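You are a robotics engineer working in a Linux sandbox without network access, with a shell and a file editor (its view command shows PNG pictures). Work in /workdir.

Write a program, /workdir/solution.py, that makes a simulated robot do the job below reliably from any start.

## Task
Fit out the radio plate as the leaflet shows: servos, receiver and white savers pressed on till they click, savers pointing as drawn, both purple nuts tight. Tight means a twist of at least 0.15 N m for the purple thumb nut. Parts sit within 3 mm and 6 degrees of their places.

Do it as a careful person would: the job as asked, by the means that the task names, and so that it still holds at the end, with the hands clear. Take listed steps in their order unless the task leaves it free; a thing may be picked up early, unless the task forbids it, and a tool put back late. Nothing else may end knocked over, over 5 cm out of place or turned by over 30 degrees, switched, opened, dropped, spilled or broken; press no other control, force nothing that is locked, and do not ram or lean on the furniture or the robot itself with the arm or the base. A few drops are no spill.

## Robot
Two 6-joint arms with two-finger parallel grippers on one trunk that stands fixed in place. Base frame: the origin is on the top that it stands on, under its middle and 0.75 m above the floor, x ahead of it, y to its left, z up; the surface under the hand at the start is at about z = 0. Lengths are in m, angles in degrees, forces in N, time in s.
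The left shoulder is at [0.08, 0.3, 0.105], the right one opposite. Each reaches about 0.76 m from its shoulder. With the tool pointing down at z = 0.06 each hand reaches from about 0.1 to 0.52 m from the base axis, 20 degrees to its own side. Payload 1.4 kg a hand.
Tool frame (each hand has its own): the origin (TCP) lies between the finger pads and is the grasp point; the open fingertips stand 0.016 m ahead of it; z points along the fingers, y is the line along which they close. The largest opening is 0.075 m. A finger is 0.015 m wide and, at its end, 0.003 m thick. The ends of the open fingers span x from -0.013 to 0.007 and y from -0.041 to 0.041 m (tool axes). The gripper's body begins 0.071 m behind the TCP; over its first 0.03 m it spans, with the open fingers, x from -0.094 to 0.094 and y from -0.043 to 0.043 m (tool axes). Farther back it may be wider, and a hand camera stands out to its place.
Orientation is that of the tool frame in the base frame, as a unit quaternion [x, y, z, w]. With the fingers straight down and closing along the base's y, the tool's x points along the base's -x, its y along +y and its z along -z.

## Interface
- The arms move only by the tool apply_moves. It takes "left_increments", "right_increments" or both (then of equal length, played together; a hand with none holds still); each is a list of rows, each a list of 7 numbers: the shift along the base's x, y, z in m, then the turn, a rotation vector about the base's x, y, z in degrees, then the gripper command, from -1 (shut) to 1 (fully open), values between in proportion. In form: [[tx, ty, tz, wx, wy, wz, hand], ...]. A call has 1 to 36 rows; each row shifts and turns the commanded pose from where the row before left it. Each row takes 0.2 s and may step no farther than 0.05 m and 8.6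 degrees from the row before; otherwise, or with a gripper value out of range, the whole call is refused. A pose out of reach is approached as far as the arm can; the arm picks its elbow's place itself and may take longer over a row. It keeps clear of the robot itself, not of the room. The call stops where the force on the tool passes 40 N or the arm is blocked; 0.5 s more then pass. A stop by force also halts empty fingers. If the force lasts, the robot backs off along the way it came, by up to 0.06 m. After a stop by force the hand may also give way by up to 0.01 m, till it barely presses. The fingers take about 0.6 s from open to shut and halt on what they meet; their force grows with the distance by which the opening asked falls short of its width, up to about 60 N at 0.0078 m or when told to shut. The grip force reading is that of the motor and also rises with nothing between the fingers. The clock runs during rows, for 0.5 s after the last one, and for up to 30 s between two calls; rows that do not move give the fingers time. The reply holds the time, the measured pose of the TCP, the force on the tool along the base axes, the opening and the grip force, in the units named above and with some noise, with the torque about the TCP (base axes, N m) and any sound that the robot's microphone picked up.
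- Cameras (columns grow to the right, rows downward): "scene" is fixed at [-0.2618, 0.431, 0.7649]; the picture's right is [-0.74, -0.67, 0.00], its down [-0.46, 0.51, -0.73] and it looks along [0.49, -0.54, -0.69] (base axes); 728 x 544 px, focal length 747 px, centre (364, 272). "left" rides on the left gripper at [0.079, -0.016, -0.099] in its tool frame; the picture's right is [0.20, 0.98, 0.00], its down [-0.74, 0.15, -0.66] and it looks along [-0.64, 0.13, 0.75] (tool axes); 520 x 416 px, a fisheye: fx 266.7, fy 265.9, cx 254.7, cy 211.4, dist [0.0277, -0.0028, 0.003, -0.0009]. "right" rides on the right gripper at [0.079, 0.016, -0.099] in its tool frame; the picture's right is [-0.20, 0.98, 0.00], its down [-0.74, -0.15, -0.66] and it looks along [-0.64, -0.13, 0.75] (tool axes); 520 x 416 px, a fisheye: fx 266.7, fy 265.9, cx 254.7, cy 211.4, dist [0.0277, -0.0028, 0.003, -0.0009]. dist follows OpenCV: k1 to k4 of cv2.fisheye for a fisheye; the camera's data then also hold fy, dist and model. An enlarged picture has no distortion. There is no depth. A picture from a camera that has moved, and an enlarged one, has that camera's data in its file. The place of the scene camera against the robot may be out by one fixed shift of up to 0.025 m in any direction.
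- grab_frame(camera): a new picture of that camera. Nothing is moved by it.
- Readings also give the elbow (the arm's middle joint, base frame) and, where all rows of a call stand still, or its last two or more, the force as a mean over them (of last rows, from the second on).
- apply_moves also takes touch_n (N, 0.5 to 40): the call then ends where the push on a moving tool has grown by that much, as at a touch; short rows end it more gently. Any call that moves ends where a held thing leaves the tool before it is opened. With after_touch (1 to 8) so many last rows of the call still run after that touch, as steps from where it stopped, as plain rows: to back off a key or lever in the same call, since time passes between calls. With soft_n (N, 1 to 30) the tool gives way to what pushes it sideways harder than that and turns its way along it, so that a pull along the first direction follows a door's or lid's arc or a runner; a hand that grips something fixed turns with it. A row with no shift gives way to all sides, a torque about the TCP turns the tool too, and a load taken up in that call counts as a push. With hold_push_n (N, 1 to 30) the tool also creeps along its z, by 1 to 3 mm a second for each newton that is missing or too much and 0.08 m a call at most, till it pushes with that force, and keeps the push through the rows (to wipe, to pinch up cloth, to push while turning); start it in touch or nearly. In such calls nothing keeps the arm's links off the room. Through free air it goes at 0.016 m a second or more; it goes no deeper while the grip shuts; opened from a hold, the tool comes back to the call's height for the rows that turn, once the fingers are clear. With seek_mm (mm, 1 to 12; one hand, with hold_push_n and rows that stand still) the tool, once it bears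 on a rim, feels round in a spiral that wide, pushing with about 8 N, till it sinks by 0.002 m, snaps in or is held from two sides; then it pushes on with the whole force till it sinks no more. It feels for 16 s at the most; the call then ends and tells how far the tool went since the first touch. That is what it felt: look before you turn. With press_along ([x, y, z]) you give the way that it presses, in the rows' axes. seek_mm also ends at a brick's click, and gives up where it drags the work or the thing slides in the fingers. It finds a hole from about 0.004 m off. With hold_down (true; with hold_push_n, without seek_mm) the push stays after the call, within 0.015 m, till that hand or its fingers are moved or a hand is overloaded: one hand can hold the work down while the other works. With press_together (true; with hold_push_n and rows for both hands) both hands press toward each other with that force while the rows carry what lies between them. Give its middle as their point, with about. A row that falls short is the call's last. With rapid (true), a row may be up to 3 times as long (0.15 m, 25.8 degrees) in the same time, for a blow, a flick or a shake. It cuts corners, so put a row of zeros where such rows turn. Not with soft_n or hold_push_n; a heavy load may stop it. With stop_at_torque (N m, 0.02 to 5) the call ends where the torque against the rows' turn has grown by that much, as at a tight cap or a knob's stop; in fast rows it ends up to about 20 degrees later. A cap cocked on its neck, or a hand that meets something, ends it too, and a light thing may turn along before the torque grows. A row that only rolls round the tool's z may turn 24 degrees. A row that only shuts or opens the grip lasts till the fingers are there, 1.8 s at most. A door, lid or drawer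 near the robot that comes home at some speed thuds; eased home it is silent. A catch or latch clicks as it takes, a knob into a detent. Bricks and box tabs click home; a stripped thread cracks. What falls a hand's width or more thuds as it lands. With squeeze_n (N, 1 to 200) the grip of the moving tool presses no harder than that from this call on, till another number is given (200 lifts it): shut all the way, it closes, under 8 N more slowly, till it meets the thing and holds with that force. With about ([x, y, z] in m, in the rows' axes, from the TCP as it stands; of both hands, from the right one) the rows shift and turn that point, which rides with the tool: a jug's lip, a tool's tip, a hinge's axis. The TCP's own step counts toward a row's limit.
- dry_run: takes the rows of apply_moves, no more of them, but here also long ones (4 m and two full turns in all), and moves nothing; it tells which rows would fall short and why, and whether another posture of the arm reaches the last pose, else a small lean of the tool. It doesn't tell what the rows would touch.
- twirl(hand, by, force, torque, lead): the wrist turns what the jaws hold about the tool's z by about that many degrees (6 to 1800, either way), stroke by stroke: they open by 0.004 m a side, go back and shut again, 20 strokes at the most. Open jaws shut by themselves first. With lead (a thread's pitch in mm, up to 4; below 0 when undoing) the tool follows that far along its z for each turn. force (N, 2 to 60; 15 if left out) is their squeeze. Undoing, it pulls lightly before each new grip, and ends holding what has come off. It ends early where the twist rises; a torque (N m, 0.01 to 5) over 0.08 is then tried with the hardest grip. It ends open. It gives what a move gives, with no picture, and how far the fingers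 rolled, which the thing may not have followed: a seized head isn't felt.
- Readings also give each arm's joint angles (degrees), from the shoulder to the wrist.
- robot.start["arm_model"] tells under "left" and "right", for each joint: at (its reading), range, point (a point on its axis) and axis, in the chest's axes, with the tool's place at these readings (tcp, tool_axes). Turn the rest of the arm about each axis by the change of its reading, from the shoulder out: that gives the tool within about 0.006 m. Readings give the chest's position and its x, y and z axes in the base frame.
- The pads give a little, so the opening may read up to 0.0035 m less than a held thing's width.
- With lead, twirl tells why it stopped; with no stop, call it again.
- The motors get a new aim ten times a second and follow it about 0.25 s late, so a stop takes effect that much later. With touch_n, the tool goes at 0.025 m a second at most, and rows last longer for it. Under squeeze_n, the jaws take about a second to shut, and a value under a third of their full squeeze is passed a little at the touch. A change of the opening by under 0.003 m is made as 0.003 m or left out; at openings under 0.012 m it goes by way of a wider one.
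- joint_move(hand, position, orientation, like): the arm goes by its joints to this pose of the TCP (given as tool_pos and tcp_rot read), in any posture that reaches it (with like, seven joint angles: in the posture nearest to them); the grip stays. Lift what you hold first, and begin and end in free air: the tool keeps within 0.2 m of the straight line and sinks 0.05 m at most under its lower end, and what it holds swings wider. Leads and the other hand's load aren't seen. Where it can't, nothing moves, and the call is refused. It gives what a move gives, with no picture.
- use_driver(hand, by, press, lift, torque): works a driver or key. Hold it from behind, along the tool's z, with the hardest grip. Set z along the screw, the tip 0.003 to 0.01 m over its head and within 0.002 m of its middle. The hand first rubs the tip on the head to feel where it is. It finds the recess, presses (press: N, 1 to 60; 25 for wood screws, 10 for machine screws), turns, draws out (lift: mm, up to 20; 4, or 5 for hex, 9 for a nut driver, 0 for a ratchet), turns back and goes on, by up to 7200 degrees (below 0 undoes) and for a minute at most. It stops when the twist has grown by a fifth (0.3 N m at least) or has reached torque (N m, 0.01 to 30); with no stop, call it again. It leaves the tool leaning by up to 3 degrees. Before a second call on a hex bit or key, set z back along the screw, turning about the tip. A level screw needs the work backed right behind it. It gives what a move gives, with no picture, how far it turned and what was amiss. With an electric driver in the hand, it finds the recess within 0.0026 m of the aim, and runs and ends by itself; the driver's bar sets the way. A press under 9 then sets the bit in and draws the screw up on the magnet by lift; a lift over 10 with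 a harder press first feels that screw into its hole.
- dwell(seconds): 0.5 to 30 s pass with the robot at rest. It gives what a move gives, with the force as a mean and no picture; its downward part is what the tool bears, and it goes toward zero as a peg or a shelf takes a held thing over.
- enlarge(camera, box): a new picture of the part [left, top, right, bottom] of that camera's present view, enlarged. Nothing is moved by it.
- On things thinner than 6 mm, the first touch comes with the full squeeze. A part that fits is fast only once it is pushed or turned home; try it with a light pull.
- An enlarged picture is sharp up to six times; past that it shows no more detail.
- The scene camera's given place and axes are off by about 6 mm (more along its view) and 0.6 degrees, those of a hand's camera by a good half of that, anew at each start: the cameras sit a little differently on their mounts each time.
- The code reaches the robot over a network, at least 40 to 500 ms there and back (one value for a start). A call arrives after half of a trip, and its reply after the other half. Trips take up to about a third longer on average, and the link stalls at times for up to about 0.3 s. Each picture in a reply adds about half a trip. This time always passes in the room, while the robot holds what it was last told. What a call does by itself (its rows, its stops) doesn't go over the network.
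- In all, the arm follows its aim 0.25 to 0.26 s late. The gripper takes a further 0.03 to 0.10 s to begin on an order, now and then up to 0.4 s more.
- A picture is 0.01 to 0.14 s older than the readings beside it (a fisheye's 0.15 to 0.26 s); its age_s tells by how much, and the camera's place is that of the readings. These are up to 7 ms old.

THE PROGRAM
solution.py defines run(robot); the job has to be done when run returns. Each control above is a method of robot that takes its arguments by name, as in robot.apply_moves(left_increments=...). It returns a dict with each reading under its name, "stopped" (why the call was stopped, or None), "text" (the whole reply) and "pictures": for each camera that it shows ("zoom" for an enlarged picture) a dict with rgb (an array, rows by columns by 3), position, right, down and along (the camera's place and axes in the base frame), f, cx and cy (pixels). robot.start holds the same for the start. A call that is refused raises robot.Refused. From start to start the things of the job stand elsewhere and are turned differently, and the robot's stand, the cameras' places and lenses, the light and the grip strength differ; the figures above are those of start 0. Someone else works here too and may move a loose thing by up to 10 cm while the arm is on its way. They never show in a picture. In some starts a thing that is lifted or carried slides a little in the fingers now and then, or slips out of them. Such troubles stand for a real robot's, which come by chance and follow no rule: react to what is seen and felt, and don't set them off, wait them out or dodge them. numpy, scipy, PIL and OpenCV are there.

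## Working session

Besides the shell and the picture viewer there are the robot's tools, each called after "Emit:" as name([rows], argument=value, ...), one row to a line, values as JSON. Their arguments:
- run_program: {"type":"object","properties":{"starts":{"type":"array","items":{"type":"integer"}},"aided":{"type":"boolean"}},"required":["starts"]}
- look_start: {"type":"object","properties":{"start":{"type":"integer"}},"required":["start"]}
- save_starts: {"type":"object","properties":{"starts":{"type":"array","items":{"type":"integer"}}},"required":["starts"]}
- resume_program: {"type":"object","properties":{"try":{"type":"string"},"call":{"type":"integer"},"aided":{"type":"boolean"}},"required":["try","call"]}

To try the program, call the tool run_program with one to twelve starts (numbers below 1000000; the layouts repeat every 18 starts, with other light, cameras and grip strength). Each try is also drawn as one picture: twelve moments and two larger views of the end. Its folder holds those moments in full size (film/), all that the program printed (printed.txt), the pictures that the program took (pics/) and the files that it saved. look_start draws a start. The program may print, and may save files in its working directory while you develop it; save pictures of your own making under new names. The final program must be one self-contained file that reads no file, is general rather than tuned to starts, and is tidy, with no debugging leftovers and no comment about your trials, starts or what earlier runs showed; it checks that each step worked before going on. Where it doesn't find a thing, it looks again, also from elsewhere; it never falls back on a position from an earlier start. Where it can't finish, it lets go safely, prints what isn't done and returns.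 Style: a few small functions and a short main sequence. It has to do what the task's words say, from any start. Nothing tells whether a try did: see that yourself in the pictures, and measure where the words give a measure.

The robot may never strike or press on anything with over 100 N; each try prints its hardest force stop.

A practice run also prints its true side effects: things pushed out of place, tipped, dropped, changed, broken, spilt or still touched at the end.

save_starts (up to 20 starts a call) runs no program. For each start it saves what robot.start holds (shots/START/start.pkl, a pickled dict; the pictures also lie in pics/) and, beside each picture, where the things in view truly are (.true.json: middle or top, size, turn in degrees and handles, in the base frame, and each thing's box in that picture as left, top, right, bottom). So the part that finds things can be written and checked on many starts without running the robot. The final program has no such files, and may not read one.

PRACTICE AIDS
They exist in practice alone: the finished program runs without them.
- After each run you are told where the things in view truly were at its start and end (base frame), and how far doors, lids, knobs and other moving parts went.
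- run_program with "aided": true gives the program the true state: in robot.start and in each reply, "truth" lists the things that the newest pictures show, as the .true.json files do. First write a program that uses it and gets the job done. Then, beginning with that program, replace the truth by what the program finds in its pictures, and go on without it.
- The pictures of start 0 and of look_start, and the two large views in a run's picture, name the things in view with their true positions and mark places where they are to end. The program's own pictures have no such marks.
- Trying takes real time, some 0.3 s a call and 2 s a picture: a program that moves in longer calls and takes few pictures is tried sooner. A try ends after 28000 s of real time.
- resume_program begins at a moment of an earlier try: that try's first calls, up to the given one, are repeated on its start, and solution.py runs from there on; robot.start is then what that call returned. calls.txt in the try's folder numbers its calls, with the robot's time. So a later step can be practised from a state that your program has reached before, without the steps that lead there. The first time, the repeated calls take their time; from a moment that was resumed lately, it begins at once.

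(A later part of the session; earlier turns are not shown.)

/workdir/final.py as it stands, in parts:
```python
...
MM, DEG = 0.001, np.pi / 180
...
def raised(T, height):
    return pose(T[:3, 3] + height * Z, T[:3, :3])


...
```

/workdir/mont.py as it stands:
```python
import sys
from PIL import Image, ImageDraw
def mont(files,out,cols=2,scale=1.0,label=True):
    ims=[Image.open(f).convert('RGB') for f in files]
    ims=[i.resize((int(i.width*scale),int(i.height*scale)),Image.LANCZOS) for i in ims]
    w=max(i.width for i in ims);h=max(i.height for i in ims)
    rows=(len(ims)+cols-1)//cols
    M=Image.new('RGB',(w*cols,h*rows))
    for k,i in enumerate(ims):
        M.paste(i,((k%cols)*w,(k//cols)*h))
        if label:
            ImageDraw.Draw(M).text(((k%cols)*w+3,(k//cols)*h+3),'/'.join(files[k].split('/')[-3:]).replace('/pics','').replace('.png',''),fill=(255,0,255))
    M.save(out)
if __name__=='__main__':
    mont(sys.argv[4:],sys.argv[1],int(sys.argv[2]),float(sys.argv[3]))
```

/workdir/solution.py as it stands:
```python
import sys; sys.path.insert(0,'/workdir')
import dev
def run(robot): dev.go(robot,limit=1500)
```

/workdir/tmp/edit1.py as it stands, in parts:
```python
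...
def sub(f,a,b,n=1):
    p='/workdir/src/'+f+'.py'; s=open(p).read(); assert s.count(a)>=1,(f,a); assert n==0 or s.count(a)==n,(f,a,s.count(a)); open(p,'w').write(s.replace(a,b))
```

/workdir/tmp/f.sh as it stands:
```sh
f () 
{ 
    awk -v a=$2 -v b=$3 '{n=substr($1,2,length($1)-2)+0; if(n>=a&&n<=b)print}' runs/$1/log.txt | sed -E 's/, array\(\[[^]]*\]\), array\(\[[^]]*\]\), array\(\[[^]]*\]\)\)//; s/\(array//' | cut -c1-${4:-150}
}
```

```bash
cd /workdir && . tmp/f.sh; f 046_start253 231 290 ; ls runs/046_start253/ov | sed -n '/^02[3-9]/p' | head -20 | tr '\n' ' '; cd runs/046_start253/ov; python3 /workdir/mont.py /workdir/tmp/m.png 4 0.6 $(ls 0231* 0238* 0239* 0261* 0266* 0274* 0276* 0277* 2>/dev/null)
```

```text
[231] see_held score 0.76/127 [-0.4 -0.2 -0.7 -0.2  0.1  0. ] 1.3s
[231] too deep 0.7
[233] see_held score 0.82/128 [ 0.7  0.3 -0.7 -0.5  1.3  0.1] 1.9s
[234] see_plate score 0.64/238 ([-1.5,  2.3,  0.8,  0.3,  0.6,  0.2]) 2.2s
[234] OFF orange b [18.5 19.5 53.9  2.9 -0.2  0.4] F [0.6, -0.5, 0.0] de 0.0
[238] see_held score 0.77/122 [ 0.1  0.2 -0.1 -0.8  0.2 -0.2] 1.3s
[239] see_plate score 0.39/293 FAILED 1.8s
[239] SETBACK the plate is not where it was
[245] see_plate score 0.51/415 ([-0.9, -0.8,  0.6,  0. ,  0.2,  0. ]) 2.5s
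[249] find_plate score 0.69/462 [ 197.9   65.9 -144.8] 12.5s
[251] see_plate score 0.60/398 ([-0.4,  0.6,  0.8,  0.2,  0.1,  0. ]) 2.3s
[253] see_held score 0.66/133 [ 0.2 -0.3  5.4  0.8 -2.7 -0.1] 1.4s
[259] PLAN orange battery right 0 [0. 0.] None
[261] loose orange battery 0.78 0.78 [-0.   0.   0.1 -0.   0.   0. ]
[261] see_loose score 0.78/183 [299.3 -27.1  10.9] 1.8s
[263] lower -0.3730053115744078
[266] see_held score 0.69/139 [ 2.4 -0.2 11.6  0.4  1.4  0.2] 1.3s
[266] too deep -11.6
[271] lower -0.9558751139823063
[274] see_held score 0.51/160 [-1.4 -0.6 -2.6 -0.1  2.   0.9] 1.2s
[277] see_held score 0.52/155 [ 2.9  0.1 -8.2 -0.1 -2.6 -0. ] 1.1s
[278] see_plate score 0.72/309 ([-2.2,  2. ,  1. ,  0.4,  0.6,  0.1]) 1.9s
[278] OFF orange b [ 0.1  5.3 63.1 -1.7  0.2 -0.4] F [-1.5, -4.7, -3.3] de 0.0
[284] see_held score 0.77/146 [-0.3  0.3  1.1  1.2 -2.  -0.7] 2.4s
[285] see_plate score 0.68/298 ([-1.9,  2.9,  1.2,  0.7,  0.5,  0.1]) 2.0s
[285] OFF orange b [ 1.9  3.  10.6 -1.8  0.9  0.7] F [0.4, 1.2, 1.6] de 0.0
[289] see_held score 0.81/147 [ 0.2  0.1 -0.1 -0.2  0.1 -0. ] 1.5s
[290] see_plate score 0.71/298 ([-1.4,  1.8,  1. ,  0.5,  0.5,  0.2]) 1.7s
[290] OFF orange b [ 0.   0.3 11.5  0.2 -0.1 -0. ] F [1.2, -0.1, 0.7] de 0.0
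0231_see_held.jpg 0233_see_held.jpg 0234_see_plate.jpg 0238_see_held.jpg 0239_see_plate.jpg 0245_see_plate.jpg 0249_find_plate.jpg 0251_see_plate.jpg 0253_see_held.jpg 0261_see_loose.jpg 0266_see_held.jpg 0274_see_held.jpg 0277_see_held.jpg 0278_see_plate.jpg 0284_see_held.jpg 0285_see_plate.jpg 0289_see_held.jpg 0290_see_plate.jpg 0292_see_held.jpg 0293_see_plate.jpg 
```

View /workdir/tmp/m.png

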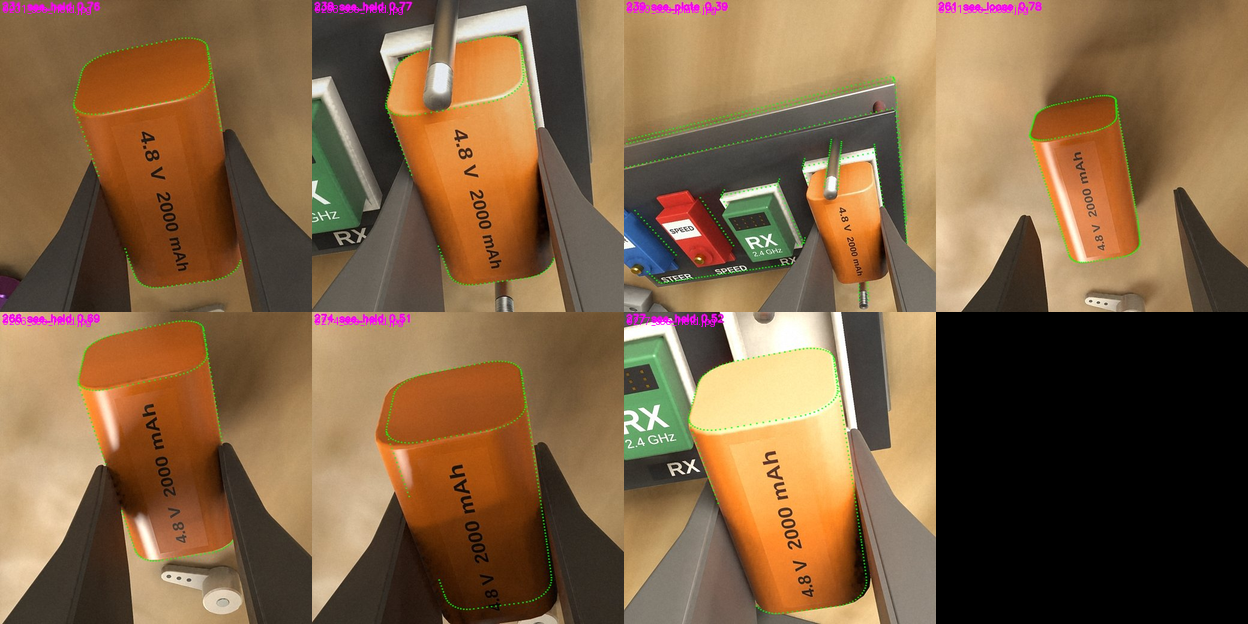

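```bash
cd /workdir && cp -r src tmp/src_v9 && cd tmp && python3 - <<'E'
from edit1 import sub
sub('i_carry','part.pose = raised(part.pose, too_deep)','part.pose = raised(part.pose, max(too_deep, -2 * MM))')
E
cd .. && python3 build.py && cat build.py && wc -l final.py && python3 -m pyflakes final.py 2>&1 | head; cat src/a_geometry.py src/e_room.py
```

```text
import glob,re
s=''.join(open(f).read().rstrip()+'\n\n\n' for f in sorted(glob.glob('/workdir/src/*.py'))).rstrip()+'\n'
open('/workdir/sol.py','w').write(s)
open('/workdir/final.py','w').write(re.sub(r'(?m)^ *say\(.*\n','',s))
1671 final.py
python3.13: No module named pyflakes
"""Fits out the radio plate: servos, receiver, battery, bar, thumb nuts and servo savers.

Models of the parts are matched to the edges in enlarged pictures. The plate serves to calibrate
the arms, and every part is measured in the fingers, against the plate, before it is put in.
"""
from contextlib import suppress
from copy import copy
from functools import cached_property, lru_cache
from itertools import product

import cv2
import numpy as np
from scipy.linalg import block_diag
from scipy.ndimage import distance_transform_edt, median_filter
from scipy.spatial import ConvexHull
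from scipy.spatial.distance import cdist
from scipy.spatial.transform import Rotation

MM, DEG = 0.001, np.pi / 180
X, Y, Z = np.eye(3)


class Setback(Exception):
    """A step did not work out; the part in question is looked for and tried again."""


# ---------------------------------------------------------------- poses

def turn(vector):
    return cv2.Rodrigues(np.asarray(vector, float))[0]


def pose(place=(0, 0, 0), axes=np.eye(3)):
    T = np.eye(4)
    T[:3, :3], T[:3, 3] = axes, place
    return T


def flat(x, y, yaw=0.0, z=0.0):
    return pose((x, y, z), turn(yaw * Z))


def inv(T):
    return pose(-T[:3, :3].T @ T[:3, 3], T[:3, :3].T)


def put(T, points):
    return np.asarray(points) @ T[:3, :3].T + T[:3, 3]


def gap(A, B):
    """The shift and the turn that take pose A to pose B."""
    return np.r_[B[:3, 3] - A[:3, 3], Rotation.from_matrix(B[:3, :3] @ A[:3, :3].T).as_rotvec()]


def nudge(T, step):
    return pose(T[:3, 3] + step[:3], turn(step[3:]) @ T[:3, :3])


def raised(T, height):
    return pose(T[:3, 3] + height * Z, T[:3, :3])


def turned(T, vector, about):
    return pose(about, turn(vector)) @ pose(-np.asarray(about)) @ T


def norm(vectors):
    return np.linalg.norm(vectors, axis=-1)


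def unit(vectors):
    return vectors / (norm(vectors)[..., None] + 1e-12)


def trust(shift_mm, turn_deg):
    """Information matrix of a pose that is known to within these standard deviations."""
    return np.diag(np.r_[np.ones(3) * shift_mm * MM, np.ones(3) * turn_deg * DEG] ** -2.0)


# ---------------------------------------------------------------- kinematics

FOOT = np.array([0.06, 0.3, 0.105])
JOINT_RANGE = np.radians([[-145, 145], [-88, 118], [22, 175], [-88, 88], [2, 178], [-118, 118]])
SHOULDER, UPPER_ARM, FOREARM, WRIST = 0.02, 0.264, np.array([0.245, 0, 0.06]), 0.074
WRIST_TO_TCP = np.array([-0.044, 0, -0.1663])
DOWN = np.diag([-1.0, 1, -1])


def linkage(foot, q):
    """Pose of the tool, and a point on each joint's axis with that axis."""
    base = turn(q[0] * Z)
    upper = base @ turn(q[1] * Y)
    fore = upper @ turn((q[2] - np.pi / 2) * Y)
    wrist = fore @ turn((q[3] - np.pi / 2) * Y)
    hand = wrist @ turn((np.pi / 2 - q[4]) * X) @ turn(-q[5] * Z)
    points = np.cumsum([foot, SHOULDER * base[:, 0], UPPER_ARM * upper[:, 2], fore @ FOREARM,
                        -WRIST * wrist[:, 2], np.zeros(3)], axis=0)
    axes = np.array([Z, base[:, 1], base[:, 1], base[:, 1], -wrist[:, 0], -hand[:, 2]])
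    return pose(points[5] + hand @ WRIST_TO_TCP, hand @ DOWN), points, axes


def tool_at(foot, q):
    return linkage(foot, q)[0]


def jacobian(foot, q):
    T, points, axes = linkage(foot, q)
    return np.vstack([np.cross(axes, T[:3, 3] - points).T, axes.T])


def joints_for(foot, T):
    """Joint angles for a tool pose; out of reach, the elbow comes out straight and so out of range."""
    hand = T[:3, :3] @ DOWN
    centre = T[:3, 3] - hand @ WRIST_TO_TCP - foot
    swing = np.arctan2(centre[1], centre[0])
    M = turn(-swing * Z) @ hand
    pitch = np.arctan2(M[0, 2], M[2, 2])
    out = np.hypot(centre[0], centre[1]) - SHOULDER + WRIST * np.sin(pitch)
    up = centre[2] + WRIST * np.cos(pitch)
    a, b, d = UPPER_ARM, np.hypot(FOREARM[0], FOREARM[2]), np.hypot(out, up)
    at_shoulder, at_elbow, sideways = np.arccos(np.clip(
        [(a * a + d * d - b * b) / (2 * a * d), (a * a + b * b - d * d) / (2 * a * b), -M[1, 2]], -1, 1))
    shoulder = np.arctan2(out, up) - at_shoulder
    elbow = np.pi - at_elbow + np.arctan2(FOREARM[2], FOREARM[0])
    return np.array([swing, shoulder, elbow, pitch + np.pi - shoulder - elbow, sideways,
                     -np.arctan2(M[1, 0], M[1, 1])])


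# ---------------------------------------------------------------- keeping clear of things

CELL, GRID_START, GRID_SIZE = 2 * MM, np.array([-0.3, -0.9]), np.array([560, 850])
GRID = np.dstack([*np.meshgrid(*(GRID_START[k] + CELL * np.arange(GRID_SIZE[k]) for k in (0, 1)), indexing="ij"),
                  np.zeros(GRID_SIZE)])
TRUNK = Shape(1e3).prism(circle(0, 0, 50, 16), 0, 110).prism(circle(0, 0, 32, 16), 0, 800)
PEDESTAL = Shape(1e3).prism(circle(0, 0, 40, 16), -105, 45)
HAND_BODY = MM * np.array([*product(np.linspace(-94, 6, 6), np.linspace(-45, 45, 5), [-71]),
                           *product((78, 100), (-30, 0, 30), (-94, -120)),
                           *((x, y, z) for x, y in circle(-44, 0, 40, 8) for z in (-120, -190))])

HOUSING = np.c_[circle(0, 0, 0.045, 8), np.full(8, -0.025)]
PARKED = np.radians([0, -12, 95, 75, 90, 0])


def cells(points):
    return tuple(((points[:, :2] - GRID_START) / CELL).round().astype(int).clip(0, GRID_SIZE - 1).T)


def disc(radius):
    return cv2.getStructuringElement(cv2.MORPH_ELLIPSE, (2 * round(radius / CELL) + 1,) * 2)


def height_map(things):
    heights = np.zeros(GRID_SIZE, np.float32)
    for top, corners in sorted(((put(T, c)[:, 2].max(), put(T, c)) for shape, T in things for c in shape.corners),
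                               key=lambda entry: entry[0]):
        cv2.fillConvexPoly(heights, cv2.convexHull(np.int32(cells(corners)[::-1]).T.copy()), float(top))
    return heights


@lru_cache
def hand_points(opening):
    points = [HAND_BODY]
    for sections in (finger_sections(opening, sign) for sign in (1, -1)):
        points += [np.linspace(a, b, 6).reshape(-1, 3) * MM for a, b in zip(sections, sections[1:])]
    return np.vstack(points)


SHELL = np.vstack([hand_points(FULL_OPENING)[len(HAND_BODY):],
                   MM * np.array([*product((-83, -44, -5), (-62, 0, 62), [-71])])])


def spheres_round(q):
    """Spheres that hold the left arm in a posture."""
    T, joints, _ = linkage(FOOT, q)
    stops = np.c_[[*joints[1:5], *put(T, [[0, 0, -0.1], [-0.01, 0, -0.02]])], [0.045, 0.05, 0.06, 0.06, 0.11, 0.06]]
    return np.vstack([np.linspace(a, b, 6) for a, b in zip(stops, stops[1:])])


PARKED_ARM = spheres_round(PARKED)


def core_of(joints):
    """Points through an arm's foot and upper arm."""
    return np.array([joints[0] - 0.06 * Z, *np.linspace(joints[1], joints[2], 9)])


PARKED_CORE, CORE_RADII = core_of(linkage(FOOT, PARKED)[1]), np.array([0.047, 0.049, *[0.04] * 8])


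def room_from_robot(arm, q):
    """How far the hand is from both feet and upper arms by the readings; near zero the robot holds it back."""
    T, joints, _ = linkage(arm.given_foot, q - arm.offsets)
    cores = put(inv(T), [*core_of(joints), *PARKED_CORE * [1, -arm.outward, 1]])
    to_camera = norm(cores - [0.084, -0.024 * arm.outward, -0.109]) - 0.016
    return (np.minimum(cdist(SHELL, cores).min(0), to_camera) - np.r_[CORE_RADII, CORE_RADII + 0.018]).min()


class Obstacles:
    """Known things as a height map. What is not seen to be bare table counts as a heap that may be there."""

    def __init__(self, things, bare):
        self.known = height_map(things)
        self.solid = np.where(self.known > 0, self.known, -0.008)
        self.widened = cv2.dilate(self.known, disc(12 * MM))
        depth = distance_transform_edt(~bare, sampling=(0.3 * CELL, CELL))
        self.unseen = np.where(depth > 0, 0.03 + depth + depth ** 2 / 0.01, 0)
        self.unseen_widened = np.maximum(self.unseen, 0.055 * cv2.dilate(np.uint8(~bare), disc(12 * MM)))
        self.room = distance_transform_edt(bare & (self.known == 0), sampling=CELL)

    def risk(self, arm, q, points):
        """How deep the arm, with these points in the tool's frame, is in known things, and how risky it stands.

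        Behind the fingertips the points are sparse, so things are widened there lest a stud slip between them."""
        T, joints, axes = linkage(arm.foot, q)
        points = put(T, points)
        room = cdist(points, np.linspace(joints[1], joints[2], 14)).min() - 0.031
        if room < 0.09 or T[1, 3] * arm.outward < -0.05:
            room = min(room, room_from_robot(arm, q))
        points = np.vstack([points, *(HOUSING + at for at in (joints[2], joints[3], joints[4] - 0.07 * axes[4]))])
        room = min(room, (cdist(points * [1, -arm.outward, 1], PARKED_ARM[:, :3]) - PARKED_ARM[:, 3]).min())
        at, height = cells(points), points[:, 2]
        behind, ahead = (points - T[:3, 3]) @ T[:3, 2] < -0.03, cells(np.maximum(points, [0.14, -9, -9]))
        tops = np.where(behind, self.widened[at], self.solid[at])
        unseen = np.where(behind, self.unseen_widened[ahead], self.unseen[ahead])
        return (max((tops - height).max(), 0.005 - room),
                (self.widened[at] + 0.012 - height).clip(0).sum() / 0.2 + (unseen - height).clip(0, 0.15).sum() / 0.025
                + max(0, 0.025 - room) / 0.005)


def lifted(arm, q, height):
    """Joint angles that bring the tool up to a height, leaning it outward as far as that takes."""
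    T = tool_at(arm.foot, q)
    T = raised(T, max(0, height - T[2, 3]))
    for lean, pull in product(range(0, 50, 5), (0, 0.02, 0.05)):
        swing = turn(q[0] * Z)
        higher = arm.reaches(pose(T[:3, 3] - pull * swing[:, 0], turn(-lean * DEG * swing[:, 1]) @ T[:3, :3]))
        if higher is not None:
            return higher
    return q


def route(arm, goal, obstacles, points):
    """The least risky of a few ways to the goal: direct, lifted, and by way of a posture over the work."""
    start, ways = arm.joints, []
    for height in (0, 0.09, 0.13, 0.17, 0.22):
        first, last = lifted(arm, start, height), lifted(arm, goal, height)
        ways.append([first, last])
        for swing in ((first[0] + last[0]) / 2, -0.5 * arm.outward):
            hub = np.r_[swing, 0, 85 * DEG, 70 * DEG, 90 * DEG]
            ways.append([first, np.r_[hub, first[5]], np.r_[hub, last[5]], last])
            ways.append([first, np.r_[hub, (first[5] + last[5]) / 2], last])

    def path(way):
        stops = [start, *way, goal]
        return [q for a, b in zip(stops, stops[1:]) if np.abs(a - b).max() > 0.1 * DEG for q in [*between(a, b), b]]

    def cost(steps):
        depth, risk = np.array([obstacles.risk(arm, q, points) for q in steps]).T
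        return (depth.clip(0) / MM).sum() + risk.sum() + 0.02 * len(steps)

    return min((path(way) or [goal] for way in ways), key=cost)
```

```bash
cd /workdir && cat src/b_shapes.py src/c_vision.py
```

```text
# ---------------------------------------------------------------- models (sizes in mm)

def rectangle(x, y, half_x, half_y):
    return np.array([x, y]) + np.array([[-1, -1], [1, -1], [1, 1], [-1, 1]]) * [half_x, half_y]


def circle(x, y, radius, count=48, start=0.0, end=None):
    a = np.linspace(start, 2 * np.pi if end is None else end, count, endpoint=end is not None)
    return np.c_[x + radius * np.cos(a), y + radius * np.sin(a)]


class Shape:
    """Convex solids, and points along their edges, each with its direction, its two faces and its rounding."""

    def __init__(self, spacing):
        self.spacing, self.axes = spacing, np.eye(3)
        self.corners, self.planes, self.edges = [], [], np.zeros((0, 15))

    def line(self, a, b, face, other_face, crease, weight, radius=0.0):
        length = norm(np.subtract(b, a))
        count = max(1, int(np.ceil(length / self.spacing - 0.3)))
        points = np.linspace(a, b, 2 * count + 1)[1::2] @ self.axes.T * MM
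        rest = np.r_[(np.array([np.subtract(b, a) / length, face, other_face]) @ self.axes.T).ravel(),
                     crease / (1 + 3 * abs(radius)), weight * min(1, length / count / self.spacing), radius * MM]
        self.edges = np.vstack([self.edges, np.c_[points, np.tile(rest, (count, 1))]])

    def rim(self, outline, z, weight, up=1, out=1, radius=0.0):
        for a, b in zip(outline, np.roll(outline, -1, 0)) if weight else ():
            along = unit(b - a)
            self.line([*a, z], [*b, z], up * Z, [out * along[1], -out * along[0], 0], True, weight, radius)
        return self

    def loft(self, low, high, weight, creases=True, radius=0.0):
        """The solid between two outlines in space, with the edges that join them."""
        faces = unit(np.cross(np.roll(high, -1, 0) - low, high - np.roll(low, -1, 0)))
        faces *= np.sign(faces[0] @ (low[0] - low.mean(0)))
        for a, b, face, other in zip(low, high, faces, np.roll(faces, 1, 0)):
            self.line(a, b, face, other, creases and face @ other < 0.5, weight, radius)
        every = max(1, len(low) // 16)
        self.corners.append(np.vstack([low[::every], high[::every]]) @ self.axes.T * MM)
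        self.planes.append(np.unique(ConvexHull(self.corners[-1]).equations.round(7), axis=0))
        return faces

    def prism(self, outline, bottom, top, weights=(1, 1, 1), radius=0.0):
        """The weights are those of the top, foot and side edges."""
        self.rim(outline, top, weights[0], radius=radius).rim(outline, bottom, weights[1], up=-1, radius=radius)
        self.loft(*(np.c_[outline, np.full(len(outline), z)] for z in (bottom, top)), weights[2], radius=radius)
        return self

    @property
    def hull(self):
        return np.vstack(self.corners)

    @property
    def middle(self):
        return (self.hull.min(0) + self.hull.max(0)) / 2


DECK, STUD_TOP = 42.0, 90.0


def plate_shape():
    shape = Shape(2.5).prism(rectangle(0, 0, 100, 48), 0, 10, (0.5, 0.2, 0.3), 0.5)
    shape.prism(rectangle(0, 0, 96, 43.9), DECK - 2, DECK, (1, 0, 0))
    for x in (-74, -30):
        shape.rim(rectangle(x, 0, 10.3, 20.35), DECK, 0.5, out=-1)
    for x, half_x, half_y, top in ((14, 16.5, 21.5, 49.5), (66, 18.2, 29.7, 52.5)):
        shape.prism(rectangle(x, 0, half_x, half_y), DECK, top, (1.5, 1.5, 1.5))
    for y in (-35, 35):
        shape.prism(circle(66, y, 2.55, 24), DECK, STUD_TOP, (0, 0, 1))
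    return shape


def servo_shape():
    shape = Shape(1.0).prism(rectangle(0, 0, 10, 20), 0.3, 38, radius=0.7)
    for y in (-23, 23):
        shape.prism(rectangle(0, y, 9.5, 4), 26, 28.5, radius=0.6)
    shape.prism(circle(0, -10, 6.6), 38, 40, (0.7, 0, 0.7))
    shape.prism(circle(0, -10, 2.8, 24), 40, 43.8, (2, 1, 2), 0.3)
    return shape.rim(rectangle(0, 10.1, 9.75, 6.15), 38, 1.5)


def receiver_shape():
    shape = Shape(1.0).prism(rectangle(0, 0, 13, 18), 0, 17, radius=1.4)
    return shape.rim(rectangle(0, 11.3, 10, 4.2), 17.2, 2)


def battery_shape():
    shape = Shape(1.2)
    shape.axes = turn(np.pi / 2 * X)
    corners = [circle(x, z, 7.5, 8, k * np.pi / 2, (k + 1) * np.pi / 2)
               for k, (x, z) in enumerate(np.roll(rectangle(0, 14.5, 7, 7), 2, 0))]
    return shape.prism(np.vstack(corners), -26, 26, radius=0.3)


def bar_shape():
    shape = Shape(1.2).prism(rectangle(0, 0, 9, 44), 0, 8, radius=1.0)
    for y in (-35, 35):
        shape.rim(circle(0, y, 2.85, 24), 8, 3, out=-1).rim(circle(0, y, 2.85, 24), 0, 3, up=-1, out=-1)
    return shape


def nut_shape():
    shape = Shape(0.8).prism(circle(0, 0, 12.45), 4.3, 15, radius=1.2).prism(circle(0, 0, 6.5), 0, 4.3, (0, 1, 1))
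    return shape.rim(circle(0, 0, 2.8, 24), 15, 3, out=-1).rim(circle(0, 0, 2.8, 24), 0, 3, up=-1, out=-1)


def saver_shape():
    shape = Shape(0.7).prism(circle(0, 0, 7.55), 0, 11.2, radius=0.2)
    shape.prism(np.vstack([circle(0, -21, 3, 9, np.pi, 2 * np.pi), [[4.5, -5], [-4.5, -5]]]), 0, 3.2, radius=0.3)
    for y in (-13, -17, -21):
        shape.rim(circle(0, y, 0.87, 8), 3.2, 2, out=-1)
    return shape.rim(circle(0, 0, 2.37, 24), 12, 2, out=-1)


FINGERTIP = 16 * MM
FINGER_SECTIONS = ((16, 5.2, -7, 0.1, 2.9), (-10.9, 5.3, -26.8, 0.1, 7.6), (-40, 5.6, -57.5, 3.1, 19.5),
                   (-71, 6, -90, 3.1, 28))  # z, front, back, inner and outer face


def finger_sections(opening, sign):
    return [np.array([[x, sign * (opening / MM / 2 + y), z]
                      for x, y in ((front, inner), (front, outer), (back, outer), (back, inner))])
            for z, front, back, inner, outer in FINGER_SECTIONS]


def fingers_shape(opening):
    shape = Shape(1.0)
    for sign in (1, -1):
        tip, middle, root, _ = finger_sections(opening, sign)
        faces = shape.loft(tip, middle, 1, creases=False)
        shape.loft(middle, root, 0.7, creases=False)
        for a, b, face in zip(tip, np.roll(tip, -1, 0), faces):
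            shape.line(a, b, face, Z, False, 3)
    return shape


PLATE = plate_shape()


# ---------------------------------------------------------------- matching models to pictures

def given_pose(picture):
    u, _, v = np.linalg.svd(np.c_[picture["right"], picture["down"], picture["along"]])
    return pose(picture["position"], u @ v)


class View:
    """A picture with its lens and the camera's pose."""

    def __init__(self, picture, camera_pose):
        self.rgb, self.pose = picture["rgb"], camera_pose
        self.focal = np.array([picture["f"], picture.get("fy", picture["f"])])
        self.centre = np.array([picture["cx"], picture["cy"]])
        self.size = np.array(self.rgb.shape[1::-1])
        self.fisheye = np.r_[picture["dist"][::-1], 1] if picture.get("model") == "fisheye" else None
        self.edge_maps = {}

    @cached_property
    def tones(self):
        """Lightness, redness and blueness."""
        root = np.sqrt(cv2.GaussianBlur(self.rgb.astype(np.float32), (0, 0), 0.9) + 6)
        red, green, blue, light = *root.transpose(2, 0, 1), root.mean(2)
        return np.dstack([light, 18 * (red - green) / light, 18 * (blue - (red + green) / 2) / light])

    @cached_property
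    def colour(self):
        """Hue and strength of colour as a complex number, made up for what bright light washes out."""
        return (self.tones[..., 1] + 1j * self.tones[..., 2]) / (16.4 - self.tones[..., 0].clip(8)) ** 0.42

    @property
    def eye(self):
        return self.pose[:3, 3]

    def pixels(self, points):
        local = (np.asarray(points) - self.eye) @ self.pose[:3, :3]
        if self.fisheye is None:
            return local[..., :2] / np.maximum(local[..., 2:], 1e-6) * self.focal + self.centre
        angle = np.arctan2(norm(local[..., :2]), local[..., 2])[..., None]
        return unit(local[..., :2]) * angle * np.polyval(self.fisheye, angle ** 2) * self.focal + self.centre

    def ray(self, pixel):
        off = (np.asarray(pixel) - self.centre) / self.focal
        if self.fisheye is None:
            return self.pose[:3, :3] @ unit(np.r_[off, 1])
        angle = norm(off)
        for _ in range(5):
            angle = norm(off) / np.polyval(self.fisheye, angle ** 2)
        return self.pose[:3, :3] @ np.r_[unit(off) * np.sin(angle), np.cos(angle)]

    def on_level(self, pixel, z):
        ray = self.ray(pixel)
        return self.eye + ray / max(ray[2] / (z - self.eye[2]), 0.1)

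    def inside(self, pixels):
        return np.all((pixels > 3) & (pixels < self.size - 4), axis=-1)

    def overlooks(self, points):
        """Whether these points on the table are seen steeply enough."""
        return norm((points - self.eye)[..., :2]) < 2 * self.eye[2]

    def sample(self, image, points, outside):
        """The image's values where these points show."""
        pixels = self.pixels(points)
        column, row = np.moveaxis(pixels.round().clip(0, self.size - 1).astype(int), -1, 0)
        return np.where(self.inside(pixels), image[row, column], outside)

    def edge_map(self, scale):
        """For twelve directions, how clearly an edge runs across each, at a coarser scale."""
        if scale not in self.edge_maps:
            small = cv2.resize(cv2.GaussianBlur(self.tones, (0, 0), 0.5 * scale), None, fx=1 / scale, fy=1 / scale,
                               interpolation=cv2.INTER_AREA)
            gx, gy = cv2.Sobel(small, -1, 1, 0) / 8, cv2.Sobel(small, -1, 0, 1) / 8
            maps = np.array([norm(gx * np.cos(a) + gy * np.sin(a)) for a in np.arange(12) * np.pi / 12], np.float32)
            maps = np.maximum(maps - 0.7 * np.roll(maps, 6, 0), 0)
            self.edge_maps[scale] = maps / (maps + 0.6)
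        return self.edge_maps[scale]


def hidden(points, eye, shape):
    """Which points the shape's solids hide from the eye, all in the shape's frame."""
    result = np.zeros(len(points), bool)
    for planes in shape.planes:
        rate = (eye - points) @ planes[:, :3].T + 1e-12
        crossing = -(points @ planes[:, :3].T + planes[:, 3]) / rate
        result |= np.where(rate < 0, crossing, 0).max(1).clip(0) < np.where(rate > 0, crossing, 1).min(1).clip(None, 1)
    return result


def visible_edges(shape, T, view, screens=()):
    """Points on the edges that show: their places, pixels, directions in the picture, and weights."""
    eye, edges = put(inv(T), view.eye), shape.edges
    facing = [((eye - edges[:, :3]) * edges[:, k:k + 3]).sum(1) > 0 for k in (6, 9)]
    outline = facing[0] != facing[1]
    weights = edges[:, 13] * np.where(outline, 1, 0.5 * (facing[0] & facing[1]) * edges[:, 12])
    edges, outline, weights = edges[weights > 0], outline[weights > 0, None], weights[weights > 0]
    outward = (edges[:, 6:9] + edges[:, 9:12]) / (1 + (edges[:, 6:9] * edges[:, 9:12]).sum(1))[:, None]
    grazing = np.cross(edges[:, 3:6], eye - edges[:, :3])
    bulge = unit(np.where(outline, grazing * np.sign((grazing * outward).sum(1))[:, None], outward))
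    points = put(T, edges[:, :3] + edges[:, 14:] * (bulge - outward))
    pixels = view.pixels(points)
    keep = view.inside(pixels) & ~hidden(edges[:, :3] + outward * 0.25 * MM, eye, shape)
    for screen, screen_pose in screens:
        keep &= ~hidden(put(inv(screen_pose), points), put(inv(screen_pose), view.eye), screen)
    along = unit(view.pixels(points + 1e-4 * edges[:, 3:6] @ T[:3, :3].T) - pixels)
    return points[keep], pixels[keep], along[keep], weights[keep]


def nearest_edges(view, pixels, along, spread):
    """How far across each expected edge the picture's edge lies, and how clear that is."""
    reach = int(2.5 * spread) + 3
    steps = np.arange(-reach, reach + 1.0)
    line = pixels[:, None] + steps[:, None] * (along[:, None, ::-1] * [-1, 1])
    profile = sum(cv2.remap(view.tones, (line + k * along[:, None]).astype(np.float32), None, cv2.INTER_LINEAR,
                            borderMode=cv2.BORDER_REPLICATE) for k in (-1.5, 0, 1.5)) / 3
    slope = norm(profile[:, 2:] - profile[:, :-2]) / 2
    before, here, after = slope[:, :-2], slope[:, 1:-1], slope[:, 2:]
    clear = np.where((here >= before) & (here > after), here ** 2 / (here ** 2 + 0.13), 0)
    offsets = steps[2:-2] + np.clip(0.5 * (before - after) / np.minimum(before - 2 * here + after, -1e-6), -0.5, 0.5)
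    best = np.arange(len(pixels)), (clear * np.exp(-0.5 * (steps[2:-2] / spread) ** 2)).argmax(1)
    return offsets[best], clear[best]


class Match:
    """A model's pose, drawn to the edges of pictures from `start`; `prior` tells how well `expected` is known."""

    def __init__(self, sightings, start, prior, expected=None, screens=(), spreads=(7, 4.5, 3, 2, 1.4, 1.2, 1.2)):
        self.pose, self.score, self.support, self.info = start, 0.0, 0.0, prior
        for spread in spreads:
            rows = [self.compare(shape, view, screens, spread) for shape, view in sightings]
            slopes, offsets, clear, weights = (np.concatenate(column) for column in zip(*rows))
            if weights.sum() < 8:
                self.score = 0.0
                return
            pull, step = prior @ gap(self.pose, start if expected is None else expected), np.zeros(6)
            for _ in range(5):
                w = weights * clear / (1 + ((offsets - slopes @ step) / (0.6 * spread)) ** 2) ** 2 / (1.5 * spread) ** 2
                self.info = slopes.T @ (slopes * w[:, None]) + prior
                step = np.linalg.solve(self.info, slopes.T @ (w * offsets) + pull)
            self.pose, self.support = nudge(self.pose, step), weights.sum()
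            self.score = (weights * clear * np.exp(-0.5 * (offsets - slopes @ step) ** 2)).sum() / self.support

    @property
    def merit(self):
        """The score, which counts for less where little of the model is in sight."""
        return self.score * min(1, self.support / 110)

    @property
    def evidence(self):
        """How much more of the model is borne out than would be by chance."""
        return (self.score - 0.3) * self.support

    def compare(self, shape, view, screens, spread):
        points, pixels, along, weights = visible_edges(shape, self.pose, view, screens)
        if not len(points):
            return np.zeros((0, 6)), weights, weights, weights
        across = along[:, ::-1] * [-1, 1]
        slopes = ((view.pixels(points + 1e-5 * np.eye(3)[:, None]) - pixels) * across).sum(2).T / 1e-5
        offsets, clear = nearest_edges(view, pixels, along, spread)
        return np.c_[slopes, np.cross(points - self.pose[:3, 3], slopes)], offsets, clear, weights


def best_of(matches):
    return max(matches, key=lambda match: match.score)


def swivelled(shape, match, view, prior, screens):
    """The best match among all turns of a matched pose about its own axis."""
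    starts = [match.pose @ flat(0, 0, yaw * DEG) for yaw in range(0, 360, 8)]
    return max((Match([(shape, view)], T, prior, None, screens) for T in starts), key=lambda other: other.evidence)


def slide(shape, T, view, reach, scale, screens=()):
    """Slides the model's edges over the picture: the best overlap, and the pixel where its middle then lies."""
    _, pixels, along, weights = visible_edges(shape, T, view, screens)
    middle, maps, r = view.pixels(put(T, shape.middle)), view.edge_map(scale), int(reach / scale) + 1
    if weights.sum() < 8:
        return 0.0, middle
    directions = np.round(np.arctan2(along[:, 0], -along[:, 1]) / np.pi * 12).astype(int) % 12
    cells, index = np.unique(np.c_[directions, ((pixels + 0.5) / scale).astype(int)], axis=0, return_inverse=True)
    total = np.zeros((2 * r + 1, 2 * r + 1), np.float32)
    for (direction, x, y), weight in zip(cells, np.bincount(index.ravel(), weights)):
        window = maps[direction, max(0, y - r):y + r + 1, max(0, x - r):x + r + 1]
        total[max(0, r - y):, max(0, r - x):][:window.shape[0], :window.shape[1]] += weight * window
    y, x = np.unravel_index(total.argmax(), total.shape)
    return total[y, x] / (weights.sum() + 10), middle + (np.array([x, y]) - r) * scale


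def recognise(shape, guesses, view, reach, prior, screens=(), expected=None, finalists=4):
    """The best match among guessed poses, each of which may be off sideways by `reach` metres."""
    pixels_per_metre = view.focal[0] / norm(put(guesses[0], shape.middle) - view.eye)
    scale = int(np.clip(pixels_per_metre * np.ptp(shape.hull, axis=0).max() / 45, 1, 6))
    ranked = []
    for T in guesses:
        overlap, pixel = slide(shape, T, view, reach * pixels_per_metre, scale, screens)
        middle = put(T, shape.middle)
        ranked.append((overlap, pose(view.on_level(pixel, middle[2]) - middle) @ T))
    ranked.sort(key=lambda entry: -entry[0])
    return best_of(Match([(shape, view)], T, prior, expected, screens) for _, T in ranked[:finalists])


# ---------------------------------------------------------------- telling things by their colour

HUES = {"wood": (-62, 20, 0), "blue": (119, 25, 0.6), "purple": (35, 30, 0.9), "red": (-31, 10, 2.2),
        "orange": (-55, 11, 3.7), "yellow": (-82, 15, 3.3), "green": (-150, 35, 0.5)}  # hue, leeway, least strength


def surroundings(image):
    small = cv2.resize(image.astype(np.float32), None, fx=0.25, fy=0.25, interpolation=cv2.INTER_AREA)
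    return cv2.resize(median_filter(small, 13), image.shape[::-1])


def coloured(view, name):
    light, blueness, strength = view.tones[..., 0], view.tones[..., 2], np.abs(view.colour)
    if name == "white":
        return (blueness > 0.55 * surroundings(blueness)) & (light > surroundings(light))
    hue, leeway, least = HUES[name]
    strong = strength > (1.4 * surroundings(strength)).clip(0.7 * least, least)
    return strong & (np.abs(np.angle(view.colour * np.exp(-1j * hue * DEG))) < leeway * DEG)


def wood_in(view, table_points, clear):
    """Those of the clear pixels that are coloured as the table is at these points."""
    light, colour = view.tones[..., 0], view.colour
    samples = view.sample(colour, table_points, 0)[view.sample(clear & coloured(view, "wood"), table_points, False)]
    if len(samples) < 500:
        return np.zeros(light.shape, bool)
    ratio = colour / np.percentile(np.abs(samples), 60) / np.exp(1j * np.median(np.angle(samples)))
    strongest = 1.45 + (light - 13.5).clip(0) / 2
    return clear & (np.abs(np.angle(ratio)) < 14 * DEG) & (np.abs(ratio) > 0.7) & (np.abs(ratio) < strongest)


def patches(view, wood, colour, shape):
    """Places where a patch of the colour and about the shape's size lies amid wood, the likeliest first."""
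    mask = cv2.morphologyEx(coloured(view, colour).astype(np.uint8), cv2.MORPH_CLOSE, np.ones((3, 3)))
    count, labels, stats, middles = cv2.connectedComponentsWithStats(mask)
    area, found = ConvexHull(shape.hull).area / 4, []
    for k in np.flatnonzero(stats[1:, 4] > 12) + 1:
        place = view.on_level(middles[k], 0.01)
        pixels_per_metre = view.focal[0] / norm(place - view.eye)
        size = stats[k, 4] / pixels_per_metre ** 2 / area
        if 0.15 < size < 2 and -0.05 < place[0] < 0.7 and abs(place[1]) < 0.8 and view.overlooks(place):
            distance = cv2.distanceTransform((labels != k).astype(np.uint8), cv2.DIST_L2, 3) / pixels_per_metre
            amid_wood = wood[(distance > 6 * MM) & (distance < 14 * MM)].mean()
            found += [(amid_wood * min(size, 1 / size), place)] * int(amid_wood > (0.55 if colour == "white" else 0.3))
    return [place for _, place in sorted(found, key=lambda entry: -entry[0])]
```

```bash
cd /workdir && cp final.py tmp/final_v9.py && cp final.py solution.py && grep -n "say(\|open(\|import" solution.py && awk 'length>120' solution.py | wc -l
```

```text
6:from contextlib import suppress
7:from copy import copy
8:from functools import cached_property, lru_cache
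9:from itertools import product
11:import cv2
12:import numpy as np
13:from scipy.linalg import block_diag
14:from scipy.ndimage import distance_transform_edt, median_filter
15:from scipy.spatial import ConvexHull
16:from scipy.spatial.distance import cdist
17:from scipy.spatial.transform import Rotation
0
```

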